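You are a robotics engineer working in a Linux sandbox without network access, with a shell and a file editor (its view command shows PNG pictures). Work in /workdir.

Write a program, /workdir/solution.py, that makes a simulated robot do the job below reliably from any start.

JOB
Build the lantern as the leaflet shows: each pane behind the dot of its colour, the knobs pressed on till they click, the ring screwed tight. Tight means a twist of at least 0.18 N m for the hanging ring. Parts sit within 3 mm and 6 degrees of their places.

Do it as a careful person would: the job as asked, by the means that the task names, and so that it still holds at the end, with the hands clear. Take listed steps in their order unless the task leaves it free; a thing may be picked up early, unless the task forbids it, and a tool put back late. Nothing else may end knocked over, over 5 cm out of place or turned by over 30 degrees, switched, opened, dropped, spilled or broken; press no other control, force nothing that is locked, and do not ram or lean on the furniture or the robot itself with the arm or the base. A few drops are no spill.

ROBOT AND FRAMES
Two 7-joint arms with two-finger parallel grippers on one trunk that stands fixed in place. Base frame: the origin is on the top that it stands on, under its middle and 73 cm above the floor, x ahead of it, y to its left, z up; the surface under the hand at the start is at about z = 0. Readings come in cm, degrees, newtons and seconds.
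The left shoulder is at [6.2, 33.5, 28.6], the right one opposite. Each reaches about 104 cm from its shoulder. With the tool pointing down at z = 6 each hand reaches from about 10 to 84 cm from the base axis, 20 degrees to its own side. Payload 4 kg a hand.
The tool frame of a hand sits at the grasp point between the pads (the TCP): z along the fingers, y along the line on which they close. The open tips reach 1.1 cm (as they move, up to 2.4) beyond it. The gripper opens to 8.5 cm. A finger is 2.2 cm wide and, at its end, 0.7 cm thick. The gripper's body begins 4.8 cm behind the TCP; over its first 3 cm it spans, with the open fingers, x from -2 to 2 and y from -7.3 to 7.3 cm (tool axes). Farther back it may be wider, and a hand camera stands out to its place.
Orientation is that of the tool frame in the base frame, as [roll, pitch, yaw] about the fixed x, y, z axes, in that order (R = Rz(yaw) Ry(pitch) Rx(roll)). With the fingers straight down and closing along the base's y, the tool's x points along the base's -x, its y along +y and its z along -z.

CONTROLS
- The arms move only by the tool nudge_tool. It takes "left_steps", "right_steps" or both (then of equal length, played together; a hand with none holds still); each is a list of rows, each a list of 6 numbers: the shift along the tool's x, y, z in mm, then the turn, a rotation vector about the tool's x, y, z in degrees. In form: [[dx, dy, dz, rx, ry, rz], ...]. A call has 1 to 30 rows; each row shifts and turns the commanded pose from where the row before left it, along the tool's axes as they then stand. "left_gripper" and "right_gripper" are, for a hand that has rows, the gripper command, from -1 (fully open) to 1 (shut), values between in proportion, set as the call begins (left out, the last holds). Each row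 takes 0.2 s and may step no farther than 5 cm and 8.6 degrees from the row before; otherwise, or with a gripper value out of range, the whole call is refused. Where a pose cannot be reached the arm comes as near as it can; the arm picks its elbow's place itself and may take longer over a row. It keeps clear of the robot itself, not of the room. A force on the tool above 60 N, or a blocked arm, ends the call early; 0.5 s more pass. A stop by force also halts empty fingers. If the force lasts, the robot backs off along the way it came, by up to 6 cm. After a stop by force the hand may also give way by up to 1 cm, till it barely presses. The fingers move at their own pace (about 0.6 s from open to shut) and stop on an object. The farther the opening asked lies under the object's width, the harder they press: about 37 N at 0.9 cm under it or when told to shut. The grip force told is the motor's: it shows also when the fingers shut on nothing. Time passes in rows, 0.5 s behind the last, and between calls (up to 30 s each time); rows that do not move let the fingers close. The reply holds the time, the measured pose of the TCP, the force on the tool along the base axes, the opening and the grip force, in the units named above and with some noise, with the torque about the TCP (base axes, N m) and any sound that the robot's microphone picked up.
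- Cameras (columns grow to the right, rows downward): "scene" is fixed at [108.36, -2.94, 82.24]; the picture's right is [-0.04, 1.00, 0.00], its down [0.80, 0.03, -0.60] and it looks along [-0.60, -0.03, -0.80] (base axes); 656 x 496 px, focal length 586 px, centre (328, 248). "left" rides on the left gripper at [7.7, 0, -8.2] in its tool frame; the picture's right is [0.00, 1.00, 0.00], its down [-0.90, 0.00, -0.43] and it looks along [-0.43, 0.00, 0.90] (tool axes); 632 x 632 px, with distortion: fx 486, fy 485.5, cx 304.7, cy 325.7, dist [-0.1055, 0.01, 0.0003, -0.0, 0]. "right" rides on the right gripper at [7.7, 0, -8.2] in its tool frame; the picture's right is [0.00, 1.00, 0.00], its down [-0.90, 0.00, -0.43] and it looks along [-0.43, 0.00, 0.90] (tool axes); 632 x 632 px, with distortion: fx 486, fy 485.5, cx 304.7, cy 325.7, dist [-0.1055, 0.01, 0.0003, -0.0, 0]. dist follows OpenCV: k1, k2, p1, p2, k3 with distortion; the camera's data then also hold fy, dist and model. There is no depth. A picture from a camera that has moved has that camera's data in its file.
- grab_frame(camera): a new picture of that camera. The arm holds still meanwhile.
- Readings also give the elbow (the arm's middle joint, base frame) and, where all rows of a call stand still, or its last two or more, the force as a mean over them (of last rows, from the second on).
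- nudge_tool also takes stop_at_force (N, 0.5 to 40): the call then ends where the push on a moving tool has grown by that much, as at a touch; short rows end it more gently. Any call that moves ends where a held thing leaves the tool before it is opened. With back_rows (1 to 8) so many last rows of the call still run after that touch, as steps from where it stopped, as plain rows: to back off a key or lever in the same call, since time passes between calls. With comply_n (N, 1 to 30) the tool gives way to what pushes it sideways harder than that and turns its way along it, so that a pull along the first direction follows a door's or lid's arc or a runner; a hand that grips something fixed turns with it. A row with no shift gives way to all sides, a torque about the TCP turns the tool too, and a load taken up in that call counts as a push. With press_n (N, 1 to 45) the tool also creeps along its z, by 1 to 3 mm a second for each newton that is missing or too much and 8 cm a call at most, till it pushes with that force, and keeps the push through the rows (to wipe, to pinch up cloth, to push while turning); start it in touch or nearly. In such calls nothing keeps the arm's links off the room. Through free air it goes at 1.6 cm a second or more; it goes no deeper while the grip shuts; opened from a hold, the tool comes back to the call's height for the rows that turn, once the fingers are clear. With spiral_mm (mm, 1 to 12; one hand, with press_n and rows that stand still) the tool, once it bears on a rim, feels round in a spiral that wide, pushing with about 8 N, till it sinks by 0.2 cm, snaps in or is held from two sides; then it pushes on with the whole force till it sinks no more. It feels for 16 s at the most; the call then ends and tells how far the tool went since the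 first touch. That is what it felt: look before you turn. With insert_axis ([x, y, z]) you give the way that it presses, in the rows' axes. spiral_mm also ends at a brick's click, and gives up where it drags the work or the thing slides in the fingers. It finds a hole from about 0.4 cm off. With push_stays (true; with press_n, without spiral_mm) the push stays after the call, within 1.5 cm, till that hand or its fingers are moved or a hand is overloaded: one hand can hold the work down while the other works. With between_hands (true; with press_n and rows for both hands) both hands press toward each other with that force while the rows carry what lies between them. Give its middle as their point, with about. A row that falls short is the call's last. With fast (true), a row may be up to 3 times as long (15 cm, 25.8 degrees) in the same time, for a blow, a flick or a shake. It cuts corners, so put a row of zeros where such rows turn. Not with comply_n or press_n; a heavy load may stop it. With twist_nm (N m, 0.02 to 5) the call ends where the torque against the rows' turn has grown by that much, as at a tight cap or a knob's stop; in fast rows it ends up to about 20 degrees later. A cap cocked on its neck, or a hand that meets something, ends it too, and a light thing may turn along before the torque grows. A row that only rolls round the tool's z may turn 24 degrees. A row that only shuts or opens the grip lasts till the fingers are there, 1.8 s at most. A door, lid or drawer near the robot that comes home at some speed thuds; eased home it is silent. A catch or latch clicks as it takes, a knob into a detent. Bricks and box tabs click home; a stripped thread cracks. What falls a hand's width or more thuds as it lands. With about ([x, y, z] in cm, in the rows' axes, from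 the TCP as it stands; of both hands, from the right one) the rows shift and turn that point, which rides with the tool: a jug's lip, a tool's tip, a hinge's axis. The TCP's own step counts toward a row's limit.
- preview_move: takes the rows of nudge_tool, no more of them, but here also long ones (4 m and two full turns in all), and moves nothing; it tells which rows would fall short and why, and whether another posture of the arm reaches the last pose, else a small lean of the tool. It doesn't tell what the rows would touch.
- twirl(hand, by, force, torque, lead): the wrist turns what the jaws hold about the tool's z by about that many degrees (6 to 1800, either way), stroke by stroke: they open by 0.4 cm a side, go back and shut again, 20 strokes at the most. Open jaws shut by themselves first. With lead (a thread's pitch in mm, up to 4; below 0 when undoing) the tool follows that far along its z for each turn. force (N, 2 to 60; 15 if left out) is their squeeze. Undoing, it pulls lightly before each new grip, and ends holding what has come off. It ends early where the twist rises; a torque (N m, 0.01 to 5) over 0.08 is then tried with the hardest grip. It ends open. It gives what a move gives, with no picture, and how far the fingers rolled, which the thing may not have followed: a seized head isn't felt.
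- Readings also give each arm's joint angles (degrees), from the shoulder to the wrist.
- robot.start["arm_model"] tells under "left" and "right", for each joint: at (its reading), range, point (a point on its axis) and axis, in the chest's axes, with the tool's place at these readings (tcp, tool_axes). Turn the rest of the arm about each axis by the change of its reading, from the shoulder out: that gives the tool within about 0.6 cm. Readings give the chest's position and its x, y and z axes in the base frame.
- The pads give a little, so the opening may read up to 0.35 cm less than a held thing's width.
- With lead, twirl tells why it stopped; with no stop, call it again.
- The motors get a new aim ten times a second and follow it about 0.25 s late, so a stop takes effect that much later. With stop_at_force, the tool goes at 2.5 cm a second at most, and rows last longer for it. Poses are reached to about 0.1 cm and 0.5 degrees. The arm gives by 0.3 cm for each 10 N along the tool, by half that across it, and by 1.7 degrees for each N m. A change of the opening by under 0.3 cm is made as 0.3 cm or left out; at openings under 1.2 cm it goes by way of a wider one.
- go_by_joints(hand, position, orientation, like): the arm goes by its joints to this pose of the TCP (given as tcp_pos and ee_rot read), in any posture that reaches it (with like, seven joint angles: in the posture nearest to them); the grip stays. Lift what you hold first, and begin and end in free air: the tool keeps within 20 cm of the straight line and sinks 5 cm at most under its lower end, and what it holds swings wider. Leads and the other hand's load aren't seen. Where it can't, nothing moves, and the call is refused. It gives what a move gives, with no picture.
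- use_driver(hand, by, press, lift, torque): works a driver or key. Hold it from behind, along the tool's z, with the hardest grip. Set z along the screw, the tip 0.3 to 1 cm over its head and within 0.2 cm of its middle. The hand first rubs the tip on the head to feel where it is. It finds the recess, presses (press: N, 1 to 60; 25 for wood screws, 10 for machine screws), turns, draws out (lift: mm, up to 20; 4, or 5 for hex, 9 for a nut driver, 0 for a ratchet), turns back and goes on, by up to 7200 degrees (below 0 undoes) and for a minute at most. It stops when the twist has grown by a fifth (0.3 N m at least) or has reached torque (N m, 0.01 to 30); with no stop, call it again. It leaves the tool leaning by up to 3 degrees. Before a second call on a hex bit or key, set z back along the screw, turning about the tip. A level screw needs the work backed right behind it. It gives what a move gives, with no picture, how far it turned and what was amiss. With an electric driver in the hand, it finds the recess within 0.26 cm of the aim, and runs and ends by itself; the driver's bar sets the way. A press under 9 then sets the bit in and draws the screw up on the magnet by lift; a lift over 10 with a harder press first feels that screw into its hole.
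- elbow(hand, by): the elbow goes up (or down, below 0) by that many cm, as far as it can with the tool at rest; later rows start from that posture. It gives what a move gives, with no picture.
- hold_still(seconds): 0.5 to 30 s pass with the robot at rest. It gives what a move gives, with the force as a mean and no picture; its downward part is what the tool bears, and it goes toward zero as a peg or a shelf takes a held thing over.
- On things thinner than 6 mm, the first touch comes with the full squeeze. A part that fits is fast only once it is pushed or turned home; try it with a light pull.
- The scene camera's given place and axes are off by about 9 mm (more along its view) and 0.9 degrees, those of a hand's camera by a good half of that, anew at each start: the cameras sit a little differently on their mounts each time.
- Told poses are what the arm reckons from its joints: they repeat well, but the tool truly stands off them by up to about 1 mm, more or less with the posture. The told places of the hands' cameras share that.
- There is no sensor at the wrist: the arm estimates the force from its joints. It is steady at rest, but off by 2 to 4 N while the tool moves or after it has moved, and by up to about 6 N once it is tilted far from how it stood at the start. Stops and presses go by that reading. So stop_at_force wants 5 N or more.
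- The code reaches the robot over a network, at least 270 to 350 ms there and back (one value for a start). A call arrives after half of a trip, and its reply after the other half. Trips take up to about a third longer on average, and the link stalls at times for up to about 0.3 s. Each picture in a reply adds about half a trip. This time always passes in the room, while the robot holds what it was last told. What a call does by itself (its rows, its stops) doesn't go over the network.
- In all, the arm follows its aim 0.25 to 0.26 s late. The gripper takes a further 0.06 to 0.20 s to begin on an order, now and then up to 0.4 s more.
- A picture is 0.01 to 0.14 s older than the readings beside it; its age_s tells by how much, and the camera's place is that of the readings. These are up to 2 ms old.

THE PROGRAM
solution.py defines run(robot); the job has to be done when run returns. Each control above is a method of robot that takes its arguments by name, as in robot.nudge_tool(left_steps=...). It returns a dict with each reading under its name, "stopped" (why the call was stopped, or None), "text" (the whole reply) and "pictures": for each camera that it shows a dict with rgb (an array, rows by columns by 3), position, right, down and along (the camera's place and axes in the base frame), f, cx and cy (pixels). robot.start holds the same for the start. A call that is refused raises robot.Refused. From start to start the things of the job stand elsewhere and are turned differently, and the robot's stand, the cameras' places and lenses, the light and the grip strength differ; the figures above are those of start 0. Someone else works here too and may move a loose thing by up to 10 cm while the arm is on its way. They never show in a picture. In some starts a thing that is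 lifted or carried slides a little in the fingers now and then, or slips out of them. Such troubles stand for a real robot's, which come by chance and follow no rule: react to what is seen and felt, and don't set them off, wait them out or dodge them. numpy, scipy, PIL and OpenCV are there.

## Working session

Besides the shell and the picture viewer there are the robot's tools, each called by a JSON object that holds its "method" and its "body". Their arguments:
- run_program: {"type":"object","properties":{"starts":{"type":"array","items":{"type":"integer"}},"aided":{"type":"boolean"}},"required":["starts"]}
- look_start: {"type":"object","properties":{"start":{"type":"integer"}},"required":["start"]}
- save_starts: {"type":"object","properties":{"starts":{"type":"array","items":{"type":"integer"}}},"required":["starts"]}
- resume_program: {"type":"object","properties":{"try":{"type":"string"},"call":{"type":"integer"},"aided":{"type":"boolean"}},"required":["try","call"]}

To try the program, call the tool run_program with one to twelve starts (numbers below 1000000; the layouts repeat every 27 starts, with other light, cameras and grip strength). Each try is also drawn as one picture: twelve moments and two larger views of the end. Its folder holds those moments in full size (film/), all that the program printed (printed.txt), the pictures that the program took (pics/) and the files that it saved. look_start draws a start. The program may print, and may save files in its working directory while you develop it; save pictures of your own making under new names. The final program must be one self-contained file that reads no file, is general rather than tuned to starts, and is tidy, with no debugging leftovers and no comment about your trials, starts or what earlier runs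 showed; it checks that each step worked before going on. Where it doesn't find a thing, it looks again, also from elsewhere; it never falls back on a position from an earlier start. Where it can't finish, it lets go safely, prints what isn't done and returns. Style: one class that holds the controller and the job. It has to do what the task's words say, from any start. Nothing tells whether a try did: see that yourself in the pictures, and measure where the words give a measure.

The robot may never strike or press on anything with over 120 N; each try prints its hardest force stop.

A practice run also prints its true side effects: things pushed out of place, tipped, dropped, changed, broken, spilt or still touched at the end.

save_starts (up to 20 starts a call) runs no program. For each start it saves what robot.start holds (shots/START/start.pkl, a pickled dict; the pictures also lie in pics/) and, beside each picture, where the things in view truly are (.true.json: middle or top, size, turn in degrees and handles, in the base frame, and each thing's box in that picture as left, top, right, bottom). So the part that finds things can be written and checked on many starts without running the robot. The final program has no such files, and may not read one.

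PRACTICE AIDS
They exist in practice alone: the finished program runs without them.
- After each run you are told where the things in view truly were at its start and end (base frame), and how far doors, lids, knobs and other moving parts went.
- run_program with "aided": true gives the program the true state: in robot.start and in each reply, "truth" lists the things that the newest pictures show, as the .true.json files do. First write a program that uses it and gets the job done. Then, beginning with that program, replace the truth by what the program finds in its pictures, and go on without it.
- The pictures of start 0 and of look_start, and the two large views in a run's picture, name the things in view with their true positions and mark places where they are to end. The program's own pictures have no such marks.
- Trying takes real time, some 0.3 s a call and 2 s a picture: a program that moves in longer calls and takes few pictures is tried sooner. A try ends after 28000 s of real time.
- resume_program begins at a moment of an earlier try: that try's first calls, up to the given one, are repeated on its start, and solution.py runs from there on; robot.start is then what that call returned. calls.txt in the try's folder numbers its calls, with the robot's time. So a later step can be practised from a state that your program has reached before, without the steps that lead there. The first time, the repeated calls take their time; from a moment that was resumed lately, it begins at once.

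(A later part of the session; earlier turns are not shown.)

View /workdir/tmp/s.png

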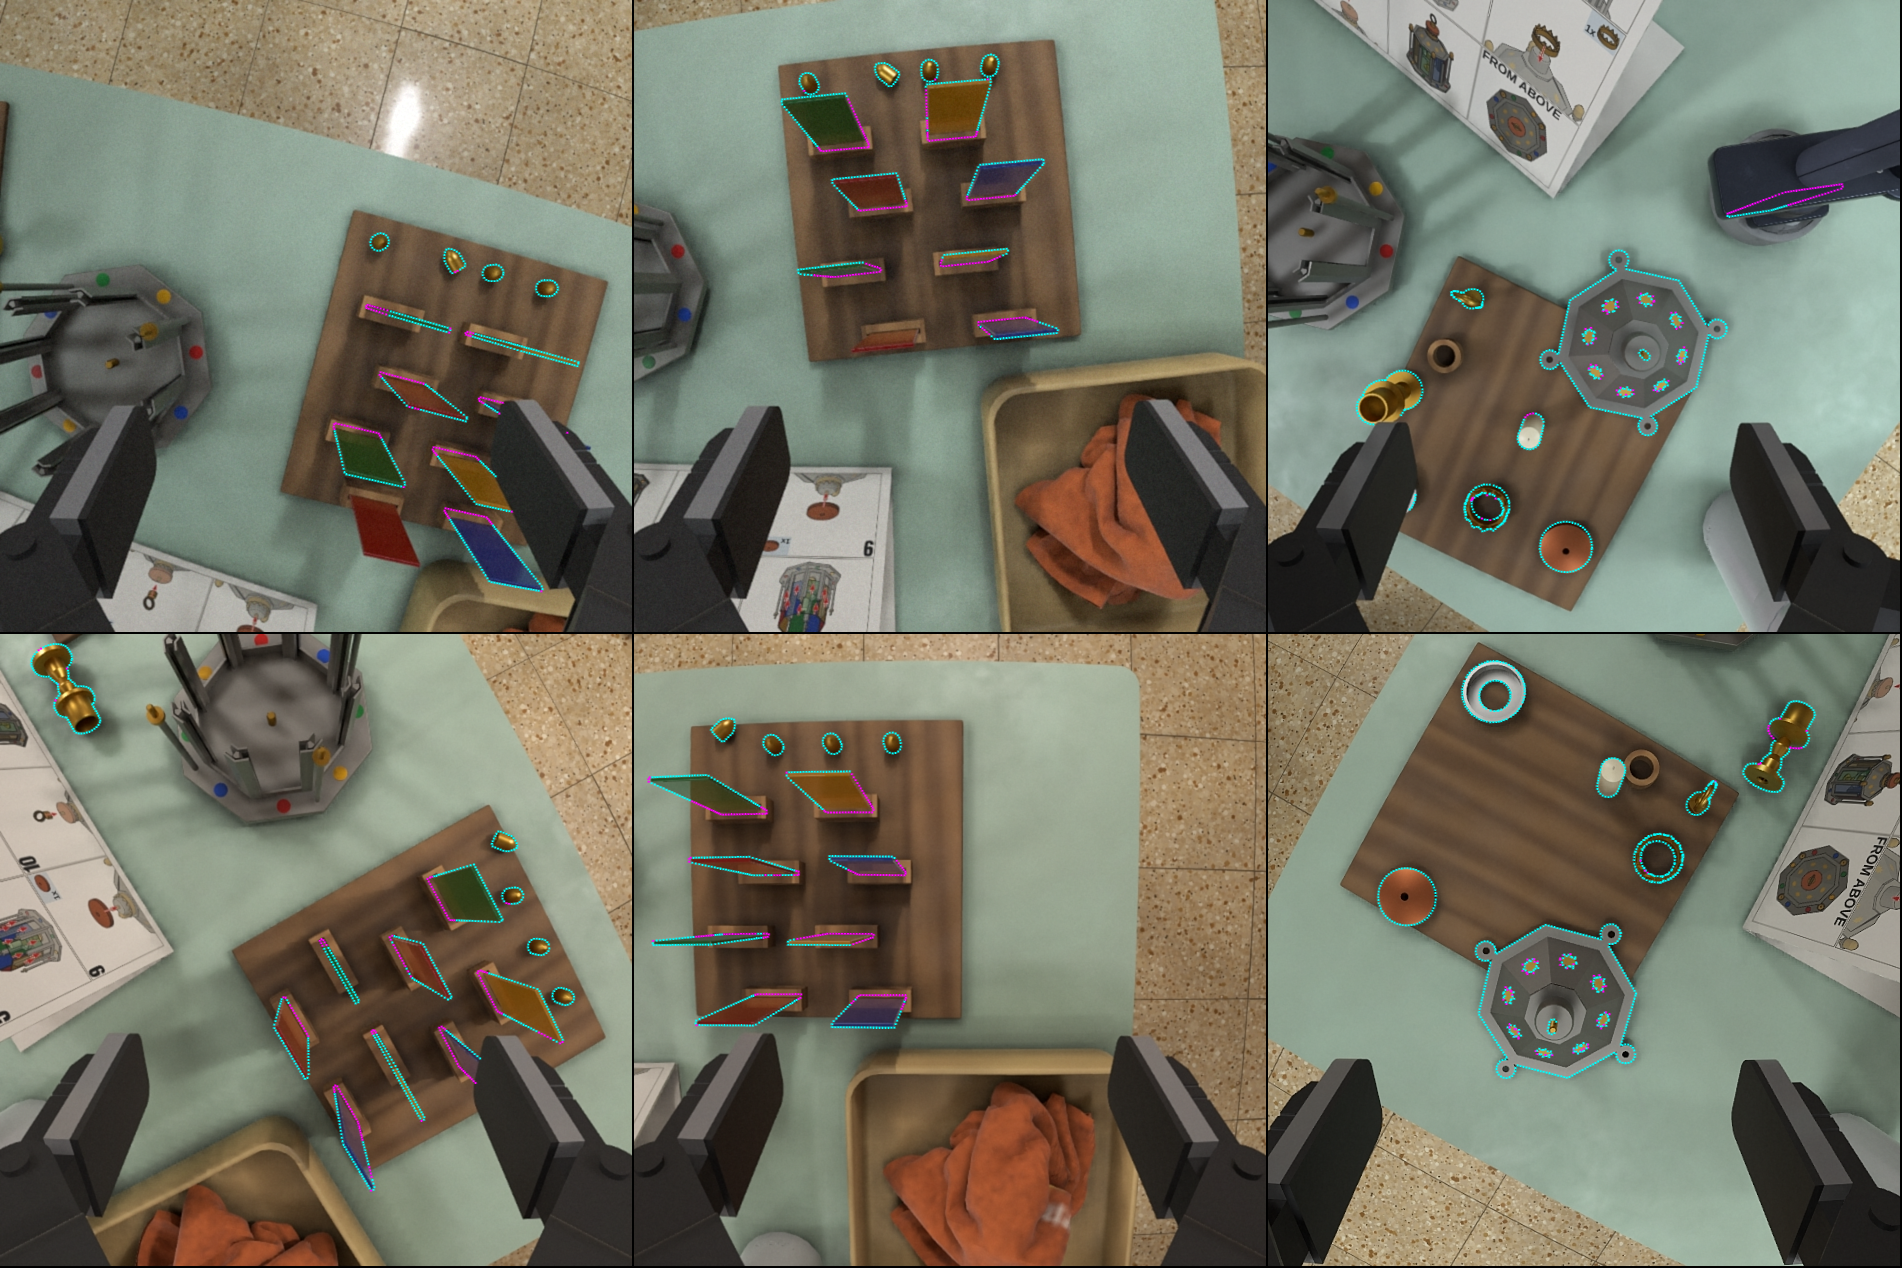

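```bash
cd /workdir && wc -l src/*.py dev/*.py && cat src/a_geometry.py
```

```text
  316 src/a_geometry.py
  312 src/b_vision.py
  101 src/c_arm.py
  601 src/d_job.py
   61 dev/base.py
   84 dev/debug.py
   12 dev/e1.py
   37 dev/e2.py
   37 dev/e3.py
   28 dev/e4.py
   22 dev/kin.py
   12 dev/mk.py
    2 dev/x1.py
 1625 total
"""Builds the stained-glass lantern of the leaflet with a two-armed robot.

Every part is described by a few convex pieces. Their outlines are fitted to the pictures of the
hand cameras to find the part on the table, in the fingers and on its seat; the same pieces keep the
hands clear of the room. Lengths are in cm, angles in degrees, poses are 4 x 4 matrices.
"""
import functools
import itertools
import math
from types import SimpleNamespace

import cv2
import numpy as np
from scipy import ndimage
from scipy.spatial import ConvexHull
from scipy.spatial.transform import Rotation

X, Y, Z = np.eye(3)
HANDS = ('left', 'right')
OTHER = {'left': 'right', 'right': 'left'}


# ---------------------------------------------------------------- poses

def shift(offset):
    pose = np.eye(4)
    pose[:3, 3] = offset
    return pose


def turn(axis, degrees=1.0):
    """Rotation by the vector axis * degrees."""
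    pose = np.eye(4)
    pose[:3, :3] = cv2.Rodrigues(np.asarray(axis, float) * math.radians(degrees))[0]
    return pose


def pose_of(origin, y, z):
    """The pose at origin with this z axis and a y axis as near to y as can be."""
    z = unit(z)
    y = unit(y - z * (z @ y))
    pose = shift(origin)
    pose[:3, :3] = np.column_stack([np.cross(y, z), y, z])
    return pose


def moved(pose, offset, rotation=(0, 0, 0)):
    """The pose, shifted and turned about its own origin, both along the base axes."""
    result = turn(rotation) @ pose
    result[:3, 3] = pose[:3, 3] + offset
    return result


def inverse(pose):
    return np.linalg.inv(pose)


def carry(pose, points):
    return np.asarray(points, float) @ pose[:3, :3].T + pose[:3, 3]


def difference(start, goal):
    """Shift and rotation vector from one pose to another, along the base axes."""
    rotation = np.degrees(cv2.Rodrigues(goal[:3, :3] @ start[:3, :3].T)[0][:, 0])
    return goal[:3, 3] - start[:3, 3], rotation


def distance(a, b):
    return float(np.linalg.norm(a[:3, 3] - b[:3, 3]))


def unit(vector):
    return np.asarray(vector, float) / np.linalg.norm(vector)


def heading(degrees):
    return np.array([math.cos(math.radians(degrees)), math.sin(math.radians(degrees)), 0.0])


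def bearing(vector):
    return math.degrees(math.atan2(vector[1], vector[0]))


def angle(a, b):
    return math.degrees(math.acos(np.clip(unit(a) @ unit(b), -1, 1)))


def tilt(pose):
    return angle(pose[:3, 2], Z)


def levelled(pose, height):
    """The pose, set upright at this height."""
    return shift([*pose[:2, 3], height]) @ turn(Z, bearing(pose[:3, 0]))


def between(start, goal, share):
    offset, rotation = difference(start, goal)
    return moved(start, offset * share, rotation * share)


# ---------------------------------------------------------------- shapes

def circle(radius, height, sides=24):
    return np.array([radius * heading(360 * i / sides) + height * Z for i in range(sides)])


def lathe(*profile, sides=24):
    """A convex solid of revolution from (radius, height) pairs."""
    return np.vstack([circle(radius, height, sides) for radius, height in profile])


def box(xs, ys, zs):
    return np.array(list(itertools.product(xs, ys, zs)), float)


def around(points, count, first=0.0):
    """Copies of a piece, spread evenly round the z axis."""
    return [carry(turn(Z, first + 360 * i / count), points) for i in range(count)]


def hoop(section, count):
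    """Convex segments of a ring about z whose cross-section is given as (radius, height) pairs."""
    half = 180 / count
    stretch = 1 + math.radians(half) ** 2 / 3
    return around([r * stretch * heading(a) + h * Z for r, h in section for a in (-half, half)], count)


def solid(pieces):
    """The faces of convex pieces: rows of outward normal and offset, and each piece's first row."""
    faces = [np.unique(ConvexHull(piece).equations.round(4), axis=0) for piece in pieces]
    return np.vstack(faces), np.cumsum([0] + [len(f) for f in faces[:-1]])


def depth_outside(body, points):
    """About how far each point lies outside a solid; below zero within it."""
    faces, firsts = body
    return np.maximum.reduceat(points @ faces[:, :3].T + faces[:, 3], firsts, axis=1).min(axis=1)


def behind(body, eye, points):
    """Which points a solid hides from the eye."""
    faces, firsts = body
    start = faces[:, :3] @ eye + faces[:, 3]
    rate = (points - eye) @ faces[:, :3].T + 1e-9
    crossing = -start / rate
    enters = np.maximum.reduceat(np.where(rate < 0, crossing, 0), firsts, axis=1)
    leaves = np.minimum.reduceat(np.where(rate > 0, crossing, 0.99), firsts, axis=1)
    return (enters < np.minimum(leaves, 0.99)).any(axis=1)


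def skin(pieces, spacing=0.9):
    """Points that cover the surface of convex pieces."""
    points = []
    for piece in pieces:
        for a, b, c in piece[ConvexHull(piece).simplices]:
            n = math.ceil(max(np.linalg.norm([b - a, c - a, c - b], axis=1)) / spacing)
            i, j = np.nonzero(np.add.outer(np.arange(n + 1), np.arange(n + 1)) <= n)
            points.append(a + np.outer(i, b - a) / n + np.outer(j, c - a) / n)
    points = np.vstack(points)
    return points[np.unique(np.round(points / (0.6 * spacing)), axis=0, return_index=True)[1]]


def shape(bulk, spacing=0.9):
    """Something that hides and obstructs, made of convex pieces."""
    return SimpleNamespace(bulk=bulk, corners=np.vstack(bulk), body=solid(bulk), skin=skin(bulk, spacing))


def model(name, looks, bulk, core, rests, opaque=False, **details):
    """A kind of thing.

    looks: (material, convex piece) pairs whose outline is looked for; bulk: its coarse shape, which
    hides some of that outline if opaque; core: (material, point) pairs that a search tests; rests:
    the poses it may lie in.
    """
    ends = np.cumsum([0] + [len(piece) for _, piece in looks])
    return SimpleNamespace(
        name=name, points=np.vstack([piece for _, piece in looks]), core=core, rests=rests, opaque=opaque,
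        pieces=[(material, a, b) for (material, _), a, b in zip(looks, ends, ends[1:])],
        **vars(shape(bulk)), **details)


def made_of(material, pieces):
    return [(material, np.asarray(piece, float)) for piece in pieces]


def spun(pose, span, step):
    return [turn(Z, yaw) @ pose for yaw in np.arange(0, span, step)]


def on_side(height, slope=0.0):
    """Poses of a thing that lies on its side with its origin at this height."""
    return spun(shift(height * Z) @ turn(X, 90 + slope), 360, 20)


def along_axis(*heights):
    return [height * Z for height in heights]


def grip(height, closing, width, cover):
    """A way to hold a part: where on its axis, along which of its axes (None: any way across), how
    wide it is there and how far the finger tips pass that point when it stands."""
    return SimpleNamespace(height=height, closing=closing, width=width, cover=cover)


UPRIGHT = [np.eye(4)]
BOARD = 0.8
FLOOR, POST_TOP, COLLAR, PIN_TOP = 1.8, 12.6, 13.8, 15.2
PIN_CIRCLE, DOT_CIRCLE, GROOVE = 8.1, 7.7, 6.13
COLOURS = ('red', 'gold', 'green', 'blue')
PEG = lathe((0.38, FLOOR), (0.38, 3.3), (0.28, 3.4), sides=12)
PINS = (around(lathe((0.6, 13.4), (0.6, COLLAR), sides=12) + PIN_CIRCLE * X, 4, 45)
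        + around(lathe((0.22, COLLAR), (0.22, 15.05), (0.14, PIN_TOP), sides=8) + PIN_CIRCLE * X, 4, 45))
DOTS = list(zip(COLOURS * 2, around(circle(0.63, FLOOR + 0.05, 16) + DOT_CIRCLE * X, 8, 22.5)))
FRAME = model(
    'frame', DOTS + made_of('gold', PINS + [PEG]),
    [lathe((9.4, 0), (9.4, FLOOR), sides=8)]
    + around(box((5.95, 7.05), (-0.8, 0.8), (FLOOR, POST_TOP)), 8)
    + around(lathe((0.35, FLOOR), (0.35, 13.4), (0.2, PIN_TOP), sides=4) + PIN_CIRCLE * X, 4, 45),
    [(colour, dot.mean(axis=0)) for colour, dot in DOTS] + made_of('gold', around([PIN_CIRCLE, 0, COLLAR], 4, 45)),
    spun(np.eye(4), 180, 3), opaque=True, symmetry=180)

CANDLESTICK = model(
    'candlestick',
    made_of('gold', [lathe((1.9, 0), (1.9, 0.4)), lathe((0.88, 0.4), (0.88, 1.8), (0.55, 2.6)),
                     lathe((0.55, 2.6), (0.85, 3.45), (0.55, 4.3)), lathe((0.55, 4.3), (1.0, 4.8)),
                     lathe((1.9, 4.8), (1.9, 5.2)), lathe((1.33, 5.2), (1.33, 7.5))]),
    [lathe((1.9, 0), (1.9, 0.4), sides=8), lathe((0.85, 0.4), (0.85, 4.8), sides=6),
     lathe((1.9, 4.8), (1.9, 5.2), sides=8), lathe((1.33, 5.2), (1.33, 7.5), sides=8)],
    made_of('gold', [*along_axis(1, 2, 3.5, 5, 6, 7), *circle(1.3, 0.3, 6), *circle(1.3, 5, 6), *circle(0.8, 7, 6)]),
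    UPRIGHT + on_side(1.9), symmetry=0,
    grips=[grip(6.85, None, 2.66, 1.2), grip(2.9, None, 1.75, 0.9)])

PAN = model(
    'drip pan', made_of('steel', hoop([(2.8, 1.1), (2.45, 1.1), (1.42, 0.25)], 20)),
    [lathe((2.8, 0), (2.8, 1.1), sides=10)], made_of('steel', circle(2.1, 0.7, 12)),
    UPRIGHT, symmetry=0, grips=[grip(0.65, None, 5.6, 0.45)])

CANDLE = model(
    'candle', made_of('wax', [lathe((1.0, 0), (1.0, 4.7), (0.1, 5.0))]),
    [lathe((1.0, 0), (1.0, 5.0), sides=8)],
    made_of('wax', [*circle(0.5, 1.4, 3), *circle(0.5, 2.5, 3), *circle(0.5, 3.5, 3), *circle(0.5, 4.5, 3)]),
    UPRIGHT + on_side(1.0), symmetry=0, grips=[grip(3.9, None, 2.0, 0.8), grip(2.5, None, 2.0, 0.8)])

SHEET = box((-2.2, 2.2), (-0.15, 0.15), (0, 12))
PANES = {colour: model(
    f'{colour} pane'.replace('gold', 'yellow'), made_of(colour, [SHEET]), [SHEET],
    made_of(colour, box((-1.7, 0, 1.7), (0,), (3, 6, 9, 10.5, 11.6))),
    spun(np.eye(4), 180, 10) + on_side(0.15), symmetry=180, grips=[grip(11.0, Y, 0.3, 0.8)])
    for colour in COLOURS}
HOLDER = shape([box((-2.9, 2.9), (-1.0, 1.0), (0, 2.0))])

STAR = [shift([4.39, 0, 1.7]) @ turn(Y, 42) @ turn(Z, 45 * i) for i in range(4)]
STARS = [piece for pose in STAR
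         for piece in around(carry(pose, [0.85 * X, 0.41 * Y, -0.85 * X, -0.41 * Y]), 8, 22.5)]
STUD = lathe((0.29, 6.2), (0.29, 8.25), (0.2, 8.4), sides=12)
SHELL = [lathe((7.35, 0), (7.35, 0.3), sides=8), lathe((6.1, 0.3), (2.3, 3.4), sides=8),
         lathe((2.6, 3.4), (2.6, 3.8), sides=8)]
ROOF = model(
    'roof', made_of('gold', STARS + [STUD]) + made_of('steel', SHELL + [lathe((1.55, 3.8), (1.55, 6.2))] + around(
        lathe((0.9, 0), (0.9, 0.3), sides=16) + PIN_CIRCLE * X, 4, 45)),
    SHELL + [lathe((1.55, 3.8), (1.55, 6.2), sides=8), lathe((0.3, 6.2), (0.3, 8.4), sides=4)]
    + around(lathe((0.9, 0), (0.9, 0.3), sides=6) + PIN_CIRCLE * X, 4, 45),
    made_of('gold', around([4.39, 0, 1.7], 8, 22.5) + along_axis(7.3))
    + made_of('steel', around([6.3, 0, 0.3], 8, 22.5) + around([8.6, 0, 0.3], 4, 45) + around([7.6, 0, 0.3], 4, 45)),
    spun(np.eye(4), 90, 5), opaque=True, symmetry=90, grips=[grip(5.2, None, 3.1, 1.0)])

KNOB = model(
    'knob', made_of('gold', [lathe((0.75, 0), (0.75, 1.2), (0.6, 1.6), (0.33, 1.95), (0.05, 2.15))]),
    [lathe((0.75, 0), (0.75, 1.3), (0.2, 2.1), sides=6)],
    made_of('gold', [*circle(0.5, 0.3, 4), *circle(0.5, 1.1, 4), *along_axis(1.8)]),
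    UPRIGHT + on_side(0.75), symmetry=0, grips=[grip(0.95, None, 1.5, 0.55), grip(1.15, None, 1.5, 0.55)])

TOOTH = [[r, y, 1.0] for r in (1.75, 2.05) for y in (-0.42, 0.42)] + [[1.75, 0, 1.7], [2.05, 0, 1.7]]
CROWN = model(
    'crown', made_of('gold', hoop([(1.65, 0), (2.12, 0), (2.12, 1), (1.65, 1)], 16) + around(TOOTH, 12)),
    hoop([(1.65, 0), (2.0, 0), (2.0, 1.5), (1.65, 1.5)], 8), made_of('gold', circle(1.9, 0.8, 12)),
    spun(np.eye(4), 30, 10), symmetry=0, grips=[grip(0.65, None, 4.24, 0.45)])

HOOD = model(
    'smoke hood', made_of('copper', [lathe((2.6, 0), (2.6, 0.6), (0.35, 1.2))]),
    [lathe((2.6, 0), (2.6, 0.6), (0.4, 1.2), sides=10)], made_of('copper', [*circle(2.1, 0.6, 8), *circle(1, 0.8, 4)]),
    UPRIGHT, symmetry=0, grips=[grip(0.4, None, 5.2, 0.28)])

LOOP = shift(3.05 * Z) @ turn(X, 90)
RING = model(
    'ring', made_of('gold', [lathe((0.9, 0), (0.9, 1.2), (0.5, 1.75))] + [
        carry(LOOP, piece) for piece in hoop([(1.2 + x, y) for x, y, _ in circle(0.24, 0, 8)], 12)]),
    [lathe((0.9, 0), (0.9, 1.2), (0.5, 1.75), sides=6), carry(LOOP, lathe((1.44, -0.22), (1.44, 0.22), sides=8))],
    made_of('gold', [*circle(0.5, 0.3, 4), *circle(0.5, 1.1, 4), *carry(LOOP, circle(1.2, 0, 10))]),
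    spun(np.eye(4), 180, 20) + on_side(1.0, 10), symmetry=180,
    grips=[grip(3.3, Y, 0.48, 1.0), grip(3.05, X, 2.88, 0.5)])


def nearest_alike(kind, pose, reference):
    """Of the poses in which a thing looks the same, the one that is turned least from a reference."""
    spin = bearing(reference[:3, 0] @ pose[:3, :3])
    return pose @ turn(Z, kind.symmetry * round(spin / kind.symmetry) if kind.symmetry else spin)


def seat(step, kind, pose, depth, host):
    """A place in the frame: the leaflet's step, what goes there, how deep it slides on, and onto what."""
    return SimpleNamespace(step=step, kind=kind, pose=pose, depth=depth, host=host)


SEATS = [
    seat(2, CANDLESTICK, shift(FLOOR * Z), 1.6, FRAME),
    seat(3, PAN, shift((FLOOR + 5.2) * Z), 2.3, CANDLESTICK),
    seat(4, CANDLE, shift((FLOOR + 5.5) * Z), 2.0, CANDLESTICK),
    *[seat(5, PANES[colour], turn(Z, 22.5 + 45 * i) @ shift([GROOVE, 0, FLOOR]) @ turn(Z, 90), POST_TOP - FLOOR, FRAME)
      for i, colour in enumerate(COLOURS * 2)],
    seat(6, ROOF, shift(COLLAR * Z), PIN_TOP - COLLAR, FRAME),
    *[seat(7, KNOB, shift(PIN_CIRCLE * heading(45 + 90 * i) + (COLLAR + 0.3) * Z), 1.1, FRAME) for i in range(4)],
    seat(8, CROWN, shift((COLLAR + 3.8) * Z), 2.4, ROOF),
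    seat(9, HOOD, shift((COLLAR + 6.2) * Z), 2.2, ROOF),
    seat(10, RING, shift((COLLAR + 7.4) * Z), 1.0, ROOF)]
```

```bash
cd /workdir && cat src/b_vision.py
```

```text
# ---------------------------------------------------------------- the hand

OPEN = 8.5
CAMERA_MOUNT = pose_of([7.7, 0, -8.2], np.array([-0.9, 0, -0.43]), [-0.43, 0, 0.9])


def finger_reach(width):
    """How far the finger tips pass the TCP at this opening."""
    return math.sqrt(5.75 ** 2 - (width / 2 - 0.55) ** 2) - 3.32


@functools.lru_cache(maxsize=None)
def hand_shape(millimetres):
    inner, tip = millimetres / 20, finger_reach(millimetres / 10)
    finger = [box((-1.1, 1.1), (inner, inner + 0.75), (tip - 3.8, tip)),
              np.vstack([box((-0.8, 0.8), (inner + 0.5, inner + 1.2), (tip - 1.2,)),
                         box((-1.3, 1.3), (inner + 0.1, inner + 1.6), (tip - 4.0,))]),
              np.vstack([box((-1.95, 1.95), (inner, inner + 1.6), (tip - 4.4,)),
                         box((-1.3, 1.3), (inner + 3.3,), (tip - 4.8, tip - 6.0)),
                         box((-1.95, 1.95), (0.8, 6.8), (-9.0,))])]
    front = finger + [piece * [1, -1, 1] for piece in finger] + [box((-3.2, 3.2), (-3.0, 3.0), (-9.0, -6.2))]
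    back = [lathe((4.9, -9.0), (4.9, -36.0), sides=8), box((3.0, 10.4), (-2.8, 2.8), (-13.5, -7.2))]
    return SimpleNamespace(**vars(shape(front + back, 3.0)), front=shape(front, 3.0), tips=np.vstack(front[0:6:3]))


def gripper(width):
    """The hand in its tool frame at an opening: fingers, links and body in front, then wrist and camera."""
    return hand_shape(round(10 * float(np.clip(width, 0, OPEN))))


# ---------------------------------------------------------------- pictures

TABLE_TINT = np.array([0.875, 1.0, 0.9], np.float32)
CELL = 0.4
GRID = np.stack(np.meshgrid(np.arange(0, 100, CELL), np.arange(-76, 64, CELL), [0.0], indexing='ij'), axis=-1)[:, :, 0]
MATERIALS = {
    'gold': lambda warm, yellow, light: ramp(yellow - warm / 3, 0.17, 0.32) * band(warm, 0.04, 0.42, 0.1),
    'red': lambda warm, yellow, light: ramp(warm - yellow, 0.04, 0.22),
    'green': lambda warm, yellow, light: ramp(yellow - 0.8 * warm, 0.23, 0.42) * ramp(warm, 0.18, 0.06),
    'blue': lambda warm, yellow, light: ramp(yellow, 0.0, -0.17),
    'copper': lambda warm, yellow, light: ramp(warm, 0.26, 0.36) * band(yellow, 0.1, 0.28, 0.07),
    'wax': lambda warm, yellow, light: (
        band(warm, 0.0, 0.11, 0.06) * band(yellow, 0.1, 0.21, 0.04) * ramp(light, 0.4, 0.6)),
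    'steel': lambda warm, yellow, light: (
        band(warm, -0.04, 0.04, 0.06) * ramp(yellow, 0.12, 0.06) * ramp(light, 0.3, 0.6)),
    'table': lambda warm, yellow, light: (
        band(warm, -0.17, -0.09, 0.04) * band(yellow, 0.06, 0.15, 0.04) * ramp(light, 0.4, 0.6)),
    'wood': lambda warm, yellow, light: (
        band(warm, 0.17, 0.3, 0.04) * band(yellow, 0.1, 0.22, 0.05) * ramp(light, 0.8, 0.65)),
    'paper': lambda warm, yellow, light: (
        band(warm, -0.03, 0.06, 0.04) * band(yellow, -0.03, 0.06, 0.04) * ramp(light, 0.55, 0.8)),
}


def ramp(values, zero, one):
    return np.clip((values - zero) / (one - zero), 0, 1)


def band(values, low, high, soft):
    return ramp(values, low - soft, low) * ramp(values, high + soft, high)


def table_colour(rgb):
    """The mean colour of the mint table top in a picture, or None if little of it shows."""
    pixels = cv2.blur(rgb, (5, 5))[::4, ::4].reshape(-1, 3).astype(np.float32) + 1
    red, blue = pixels[:, 0] / pixels[:, 1], pixels[:, 2] / pixels[:, 1]
    mint = (red > 0.76) & (red < 0.945) & (blue > 0.76) & (blue < 1.0) & (pixels[:, 1] > 95)
    return np.median(pixels[mint], axis=0) if mint.mean() > 0.08 else None


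def likeness(view, material):
    """For each pixel, from 0 to 1, how much it looks like a material."""
    if material not in view.maps:
        r, g, b = cv2.split(cv2.GaussianBlur(view.rgb.astype(np.float32), (3, 3), 0.6) * view.gain)
        top = np.maximum(np.maximum(r, g), b) + 0.04
        view.maps[material] = MATERIALS[material]((r - g) / top, (g - b) / top, g).astype(np.float32)
    return view.maps[material]


def project(view, points, camera=None):
    """Base-frame points in pixels of an ideal lens, counted from the picture's centre."""
    camera = view.camera if camera is None else camera
    local = (points - camera[:3, 3]) @ camera[:3, :3]
    return view.focus * local[..., :2] / np.maximum(local[..., 2:], 0.5)


def to_pixels(view, ideal):
    k1, k2, p1, p2, _ = view.distortion
    x, y = np.moveaxis(ideal / view.focus, -1, 0)
    r2 = np.minimum(x * x + y * y, 2.0)
    scale = 1 + k1 * r2 + k2 * r2 * r2
    bent = [x * scale + 2 * p1 * x * y + p2 * (r2 + 2 * x * x), y * scale + p1 * (r2 + 2 * y * y) + 2 * p2 * x * y]
    return (np.stack(bent, axis=-1) * view.focus + view.centre).astype(np.float32)


def sample(image, pixels):
    """The image's values at a 2-D array of pixel places; zero outside it."""
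    return cv2.remap(image, pixels, None, cv2.INTER_LINEAR)


def uncovered(view, screens):
    """Where a picture shows none of these (shape, pose) pairs."""
    free = np.ones(view.rgb.shape[:2], np.uint8)
    for thing, pose in screens + view.screens:
        for piece in thing.bulk:
            pixels = to_pixels(view, project(view, carry(pose, piece))).clip(-3000, 3000)
            cv2.fillConvexPoly(free, cv2.convexHull(pixels.round().astype(np.int32)), 0)
    return cv2.erode(free, np.ones((7, 7))).astype(np.float32)


def outline(view, kind, pose, spacing=3.0):
    """Points of a thing's outline in a picture: in its own frame, with normals and materials."""
    ideal = project(view, carry(pose, kind.points)).clip(-2000, 2000)
    corner = np.clip(ideal.min(axis=0), -450, 450) - 4
    size = (np.clip(ideal.max(axis=0), -450, 450) + 5 - corner).astype(int)
    ideal = (ideal - corner).astype(np.float32)
    materials = list(dict.fromkeys(material for material, _, _ in kind.pieces))
    masks = np.zeros((len(materials), size[1] * 2, size[0] * 2), np.uint8)
    edges = []
    for material, first, last in kind.pieces:
        hull = cv2.convexHull(ideal[first:last], returnPoints=False)[:, 0] + first
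        cv2.fillConvexPoly(masks[materials.index(material)], (ideal[hull] * 32).astype(np.int32), 1, shift=4)
        edges += zip(hull, [*hull[1:], hull[0]], itertools.repeat(materials.index(material)))
    a, b, numbers = np.array(edges).T
    step = ideal[b] - ideal[a]
    length = np.minimum(np.linalg.norm(step, axis=1), 1000)
    ends = np.cumsum(length)
    places = np.arange(spacing / 2, ends[-1], spacing)
    edge = np.searchsorted(ends, places)
    share = 1 - (ends[edge] - places)[:, None] / length[edge, None]
    normals = step[edge, ::-1] * [1, -1] / np.linalg.norm(step[edge], axis=1)[:, None]
    column, row = np.round(2 * (ideal[a[edge]] + share * step[edge] + 1.2 * normals)).astype(int).T
    keep = (column >= 0) & (row >= 0) & (column < masks.shape[2]) & (row < masks.shape[1])
    keep[keep] = masks[numbers[edge][keep], row[keep], column[keep]] == 0
    points = kind.points[a[edge]] * (1 - share) + kind.points[b[edge]] * share
    return points[keep], normals[keep], np.array(materials)[numbers[edge][keep]]


def match_edges(view, kind, pose, reach, screens):
    """Looks across a thing's expected outline, up to reach cm, for the edge of its material."""
    points, normals, materials = outline(view, kind, pose)
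    world = carry(pose, points)
    ideal = project(view, world)
    pixels = to_pixels(view, ideal)
    keep = np.all((pixels > 6) & (pixels < np.array(view.rgb.shape[1::-1]) - 7), axis=1)
    for thing, place in screens + view.screens + [(kind, pose)] * kind.opaque:
        local = inverse(place)
        keep[keep] = ~behind(thing.body, carry(local, view.camera[:3, 3]), carry(local, world[keep]))
    points, normals, materials, ideal = points[keep], normals[keep], materials[keep], ideal[keep]
    zoom = view.focus[0] / distance(view.camera, pose)
    reach = int(np.clip(round(reach * zoom), 3, 24))
    offsets = np.arange(-reach - 3, reach + 4.0)
    profiles = np.zeros((len(points), len(offsets)), np.float32)
    lines = to_pixels(view, ideal[:, None] + normals[:, None] * offsets[:, None])
    for material in set(materials):
        profiles[materials == material] = sample(likeness(view, material), lines[materials == material])
    fall = ndimage.correlate1d(profiles, np.array([0.4, 0.6, 0, -0.6, -0.4]), axis=1)[:, 2:-2]
    best = np.argmax(fall[:, 1:-1] * (1 - 0.4 * np.abs(offsets[3:-3]) / (reach + 1)), axis=1)
    before, peak, after = (fall[np.arange(len(best)), best + i] for i in range(3))
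    offset = best - reach + np.clip((after - before) / (2 * np.maximum(2 * peak - before - after, 1e-3)), -0.5, 0.5)
    weight = ramp(peak, 0.15, 0.45)
    return SimpleNamespace(view=view, points=points, normals=normals, reach=reach, weight=weight,
                           found=ideal + normals * offset[:, None],
                           borne=weight * ramp(np.abs(offset) / max(1, 0.04 * zoom), 2.5, 1.2))


def misfit(match, pose, camera=None):
    """How many pixels the outline at a pose lies off the matched edges."""
    return np.sum((project(match.view, carry(pose, match.points), camera) - match.found) * match.normals, axis=1)


def robust_fit(errors, weights, values, slack, scale):
    """Gauss-Newton steps that shrink errors(values), heed outliers little and keep values near zero."""
    for _ in range(3):
        error = errors(values)
        slopes = np.column_stack([(errors(values + 0.01 * e) - error) / 0.01 for e in np.eye(len(values))])
        weighted = slopes.T * (0.3 * weights / (1 + (error / scale) ** 2) ** 2)
        stiffness = np.diag(1 / np.square(slack))
        values = values - np.linalg.solve(weighted @ slopes + stiffness, weighted @ error + stiffness @ values)
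    return values


def agreement(views, kind, pose, screens, reach=0.12):
    """The share of a thing's visible outline that the pictures bear out."""
    borne = np.concatenate([match_edges(view, kind, pose, reach, screens).borne for view in views])
    return float(borne.sum() / (len(borne) + 8))


def fit(views, kind, pose, slack, screens, axes=np.eye(3), reach=0.7):
    """Fits a thing's pose to pictures. slack: how far it may well shift along and turn about axes."""
    def posed(values):
        return moved(pose, axes @ values[:3], axes @ values[3:])

    values = np.zeros(6)
    for span in np.geomspace(reach, 0.1, 5):
        matches = [match_edges(view, kind, posed(values), span, screens) for view in views]
        values = robust_fit(
            lambda v: np.concatenate([misfit(m, posed(v)) for m in matches]), np.concatenate([m.weight for m in matches]),
            values, slack, np.concatenate([np.full(len(m.weight), 0.5 * m.reach) for m in matches]))
    return posed(values), agreement(views, kind, posed(values), screens)


def window(centre, radius):
    """The part of the grid round a point."""
    return GRID[np.abs(GRID[:, 0, 0] - centre[0]) < radius][:, np.abs(GRID[0, :, 1] - centre[1]) < radius]


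def cells(points):
    """The grid cells under points."""
    index = np.round((np.asarray(points)[..., :2] - GRID[0, 0, :2]) / CELL).astype(int)
    return tuple(np.moveaxis(np.clip(index, 0, np.array(GRID.shape[:2]) - 1), -1, 0))


def disc(radius):
    size = 2 * round(radius / CELL) + 1
    return cv2.getStructuringElement(cv2.MORPH_ELLIPSE, (size, size))


def layers(views, grid, screens):
    """Returns layer(material, level): a map that tells for each cell of a grid, at the height
    level * CELL, how much the pictures agree on that material there."""
    masks = [uncovered(view, screens) for view in views]

    @functools.lru_cache(maxsize=None)
    def layer(material, level):
        pixels = [to_pixels(view, project(view, grid + level * CELL * Z)) for view in views]
        seen = [sample(mask, places) for mask, places in zip(masks, pixels)]
        votes = sum(sample(likeness(view, material), p) * s for view, p, s in zip(views, pixels, seen))
        return votes / np.maximum(sum(seen), min(2, len(views)))
    return layer


def guesses(layer, grid, kind, region, supports):
    """Poses within a region of a grid where a thing's core points lie in its materials, best first."""
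    found = []
    for rest, support in itertools.product(kind.rests, supports):
        score = np.zeros(region.shape, np.float32)
        for material, point in kind.core:
            i, j, level = np.round((carry(rest, point) + support * Z) / CELL).astype(int)
            score += np.roll(layer(material, level), (-i, -j), axis=(0, 1))
        score = (cv2.GaussianBlur(score, (3, 3), 0.6) - 0.7 * cv2.blur(score, (15, 15))) * region / len(kind.core)
        for _ in range(3 if len(kind.rests) > 3 else 8):
            i, j = np.unravel_index(np.argmax(score), score.shape)
            found.append((score[i, j], shift(grid[i, j] + support * Z) @ rest))
            score[max(i - 5, 0):i + 6, max(j - 5, 0):j + 6] = 0
    return [pose for score, pose in sorted(found, key=lambda f: -f[0]) if score > 0.1]


def fit_at_rest(views, kind, pose, screens, reach=0.7):
    """Fits a loose thing, taking it to stand level on the table or a board unless it clearly does not."""
    pose, quality = fit(views, kind, pose, (1, 1, 0.5, 10, 10, 20), screens, reach=reach)
    support = BOARD if pose[2, 3] > BOARD / 2 else 0.0
    if tilt(pose) < 12 and abs(pose[2, 3] - support) < 0.6:
        level, borne = fit(views, kind, levelled(pose, support), (1, 1, 0.03, 0.01, 0.01, 20), screens, reach=0.3)
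        if borne > quality - 0.06:
            return level, borne
    return pose, quality


def detect(views, kind, grid, region, screens, supports=(0.0, BOARD)):
    """The pose within a region of a grid at which a thing best explains the pictures, and how well."""
    poses = guesses(layers(views, grid, screens), grid, kind, region, supports)[:40]
    poses.sort(key=lambda pose: -agreement(views, kind, pose, screens, 0.3))
    fits = [fit_at_rest(views, kind, pose, screens) for pose in poses[:5]]
    return max(fits, key=lambda found: found[1], default=(None, 0.0))


def blobs(mask, least_area):
    """The connected patches of a grid mask that cover at least this many square cm."""
    labels, count = ndimage.label(mask)
    return [labels == i for i in range(1, count + 1) if np.sum(labels == i) * CELL ** 2 >= least_area]


def hull_of(mask):
    filled = np.zeros(mask.shape, np.uint8)
    if mask.any():
        cv2.fillConvexPoly(filled, cv2.convexHull(cv2.findNonZero(mask.astype(np.uint8))), 1)
    return filled > 0


def opened(mask, radius):
    return cv2.morphologyEx(mask.astype(np.uint8), cv2.MORPH_OPEN, disc(radius)) > 0


def leaflet_heights(points):
    """How high the leaflet stands over the points of its footprint: it rises from the long side that
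    faces away from the robot."""
    outward = max((heading(yaw) for yaw in range(-90, 90, 2)),
                  key=lambda way: np.sum(points @ way > np.max(points @ way) - 2.5))
    return np.minimum(3 + 1.5 * (np.max(points @ outward) - points @ outward), 26)


def chart(views, screens):
    """Maps the table: its extent, where it is bare, and how high boards and bulky things stand on it."""
    layer = layers(views, GRID, screens)
    nothing = np.zeros(GRID.shape[:2], bool)
    bare = layer('table', 0) > 0.3
    top = hull_of(functools.reduce(np.logical_or, blobs(opened(bare, 0.8), 120), nothing))
    wood = cv2.blur(layer('wood', 2), (5, 5)) > 0.4
    boards = functools.reduce(np.logical_or, map(hull_of, blobs(opened(wood & top, 1.2), 150)), nothing)
    taken = nothing.copy()
    for thing, pose in screens:
        under = nothing.copy()
        under[cells(carry(pose, thing.corners))] = True
        taken |= hull_of(under)
    heights = BOARD * cv2.erode(boards.astype(np.uint8), disc(1.0))
    for patch in blobs(opened(top & ~bare & ~boards & ~taken, 3.0), 280):
        patch = hull_of(patch)
        heights[patch] = leaflet_heights(GRID[patch]) if layer('paper', 0)[patch].mean() > 0.2 else 12.0
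    return SimpleNamespace(top=top, bare=bare & top, heights=heights)
```

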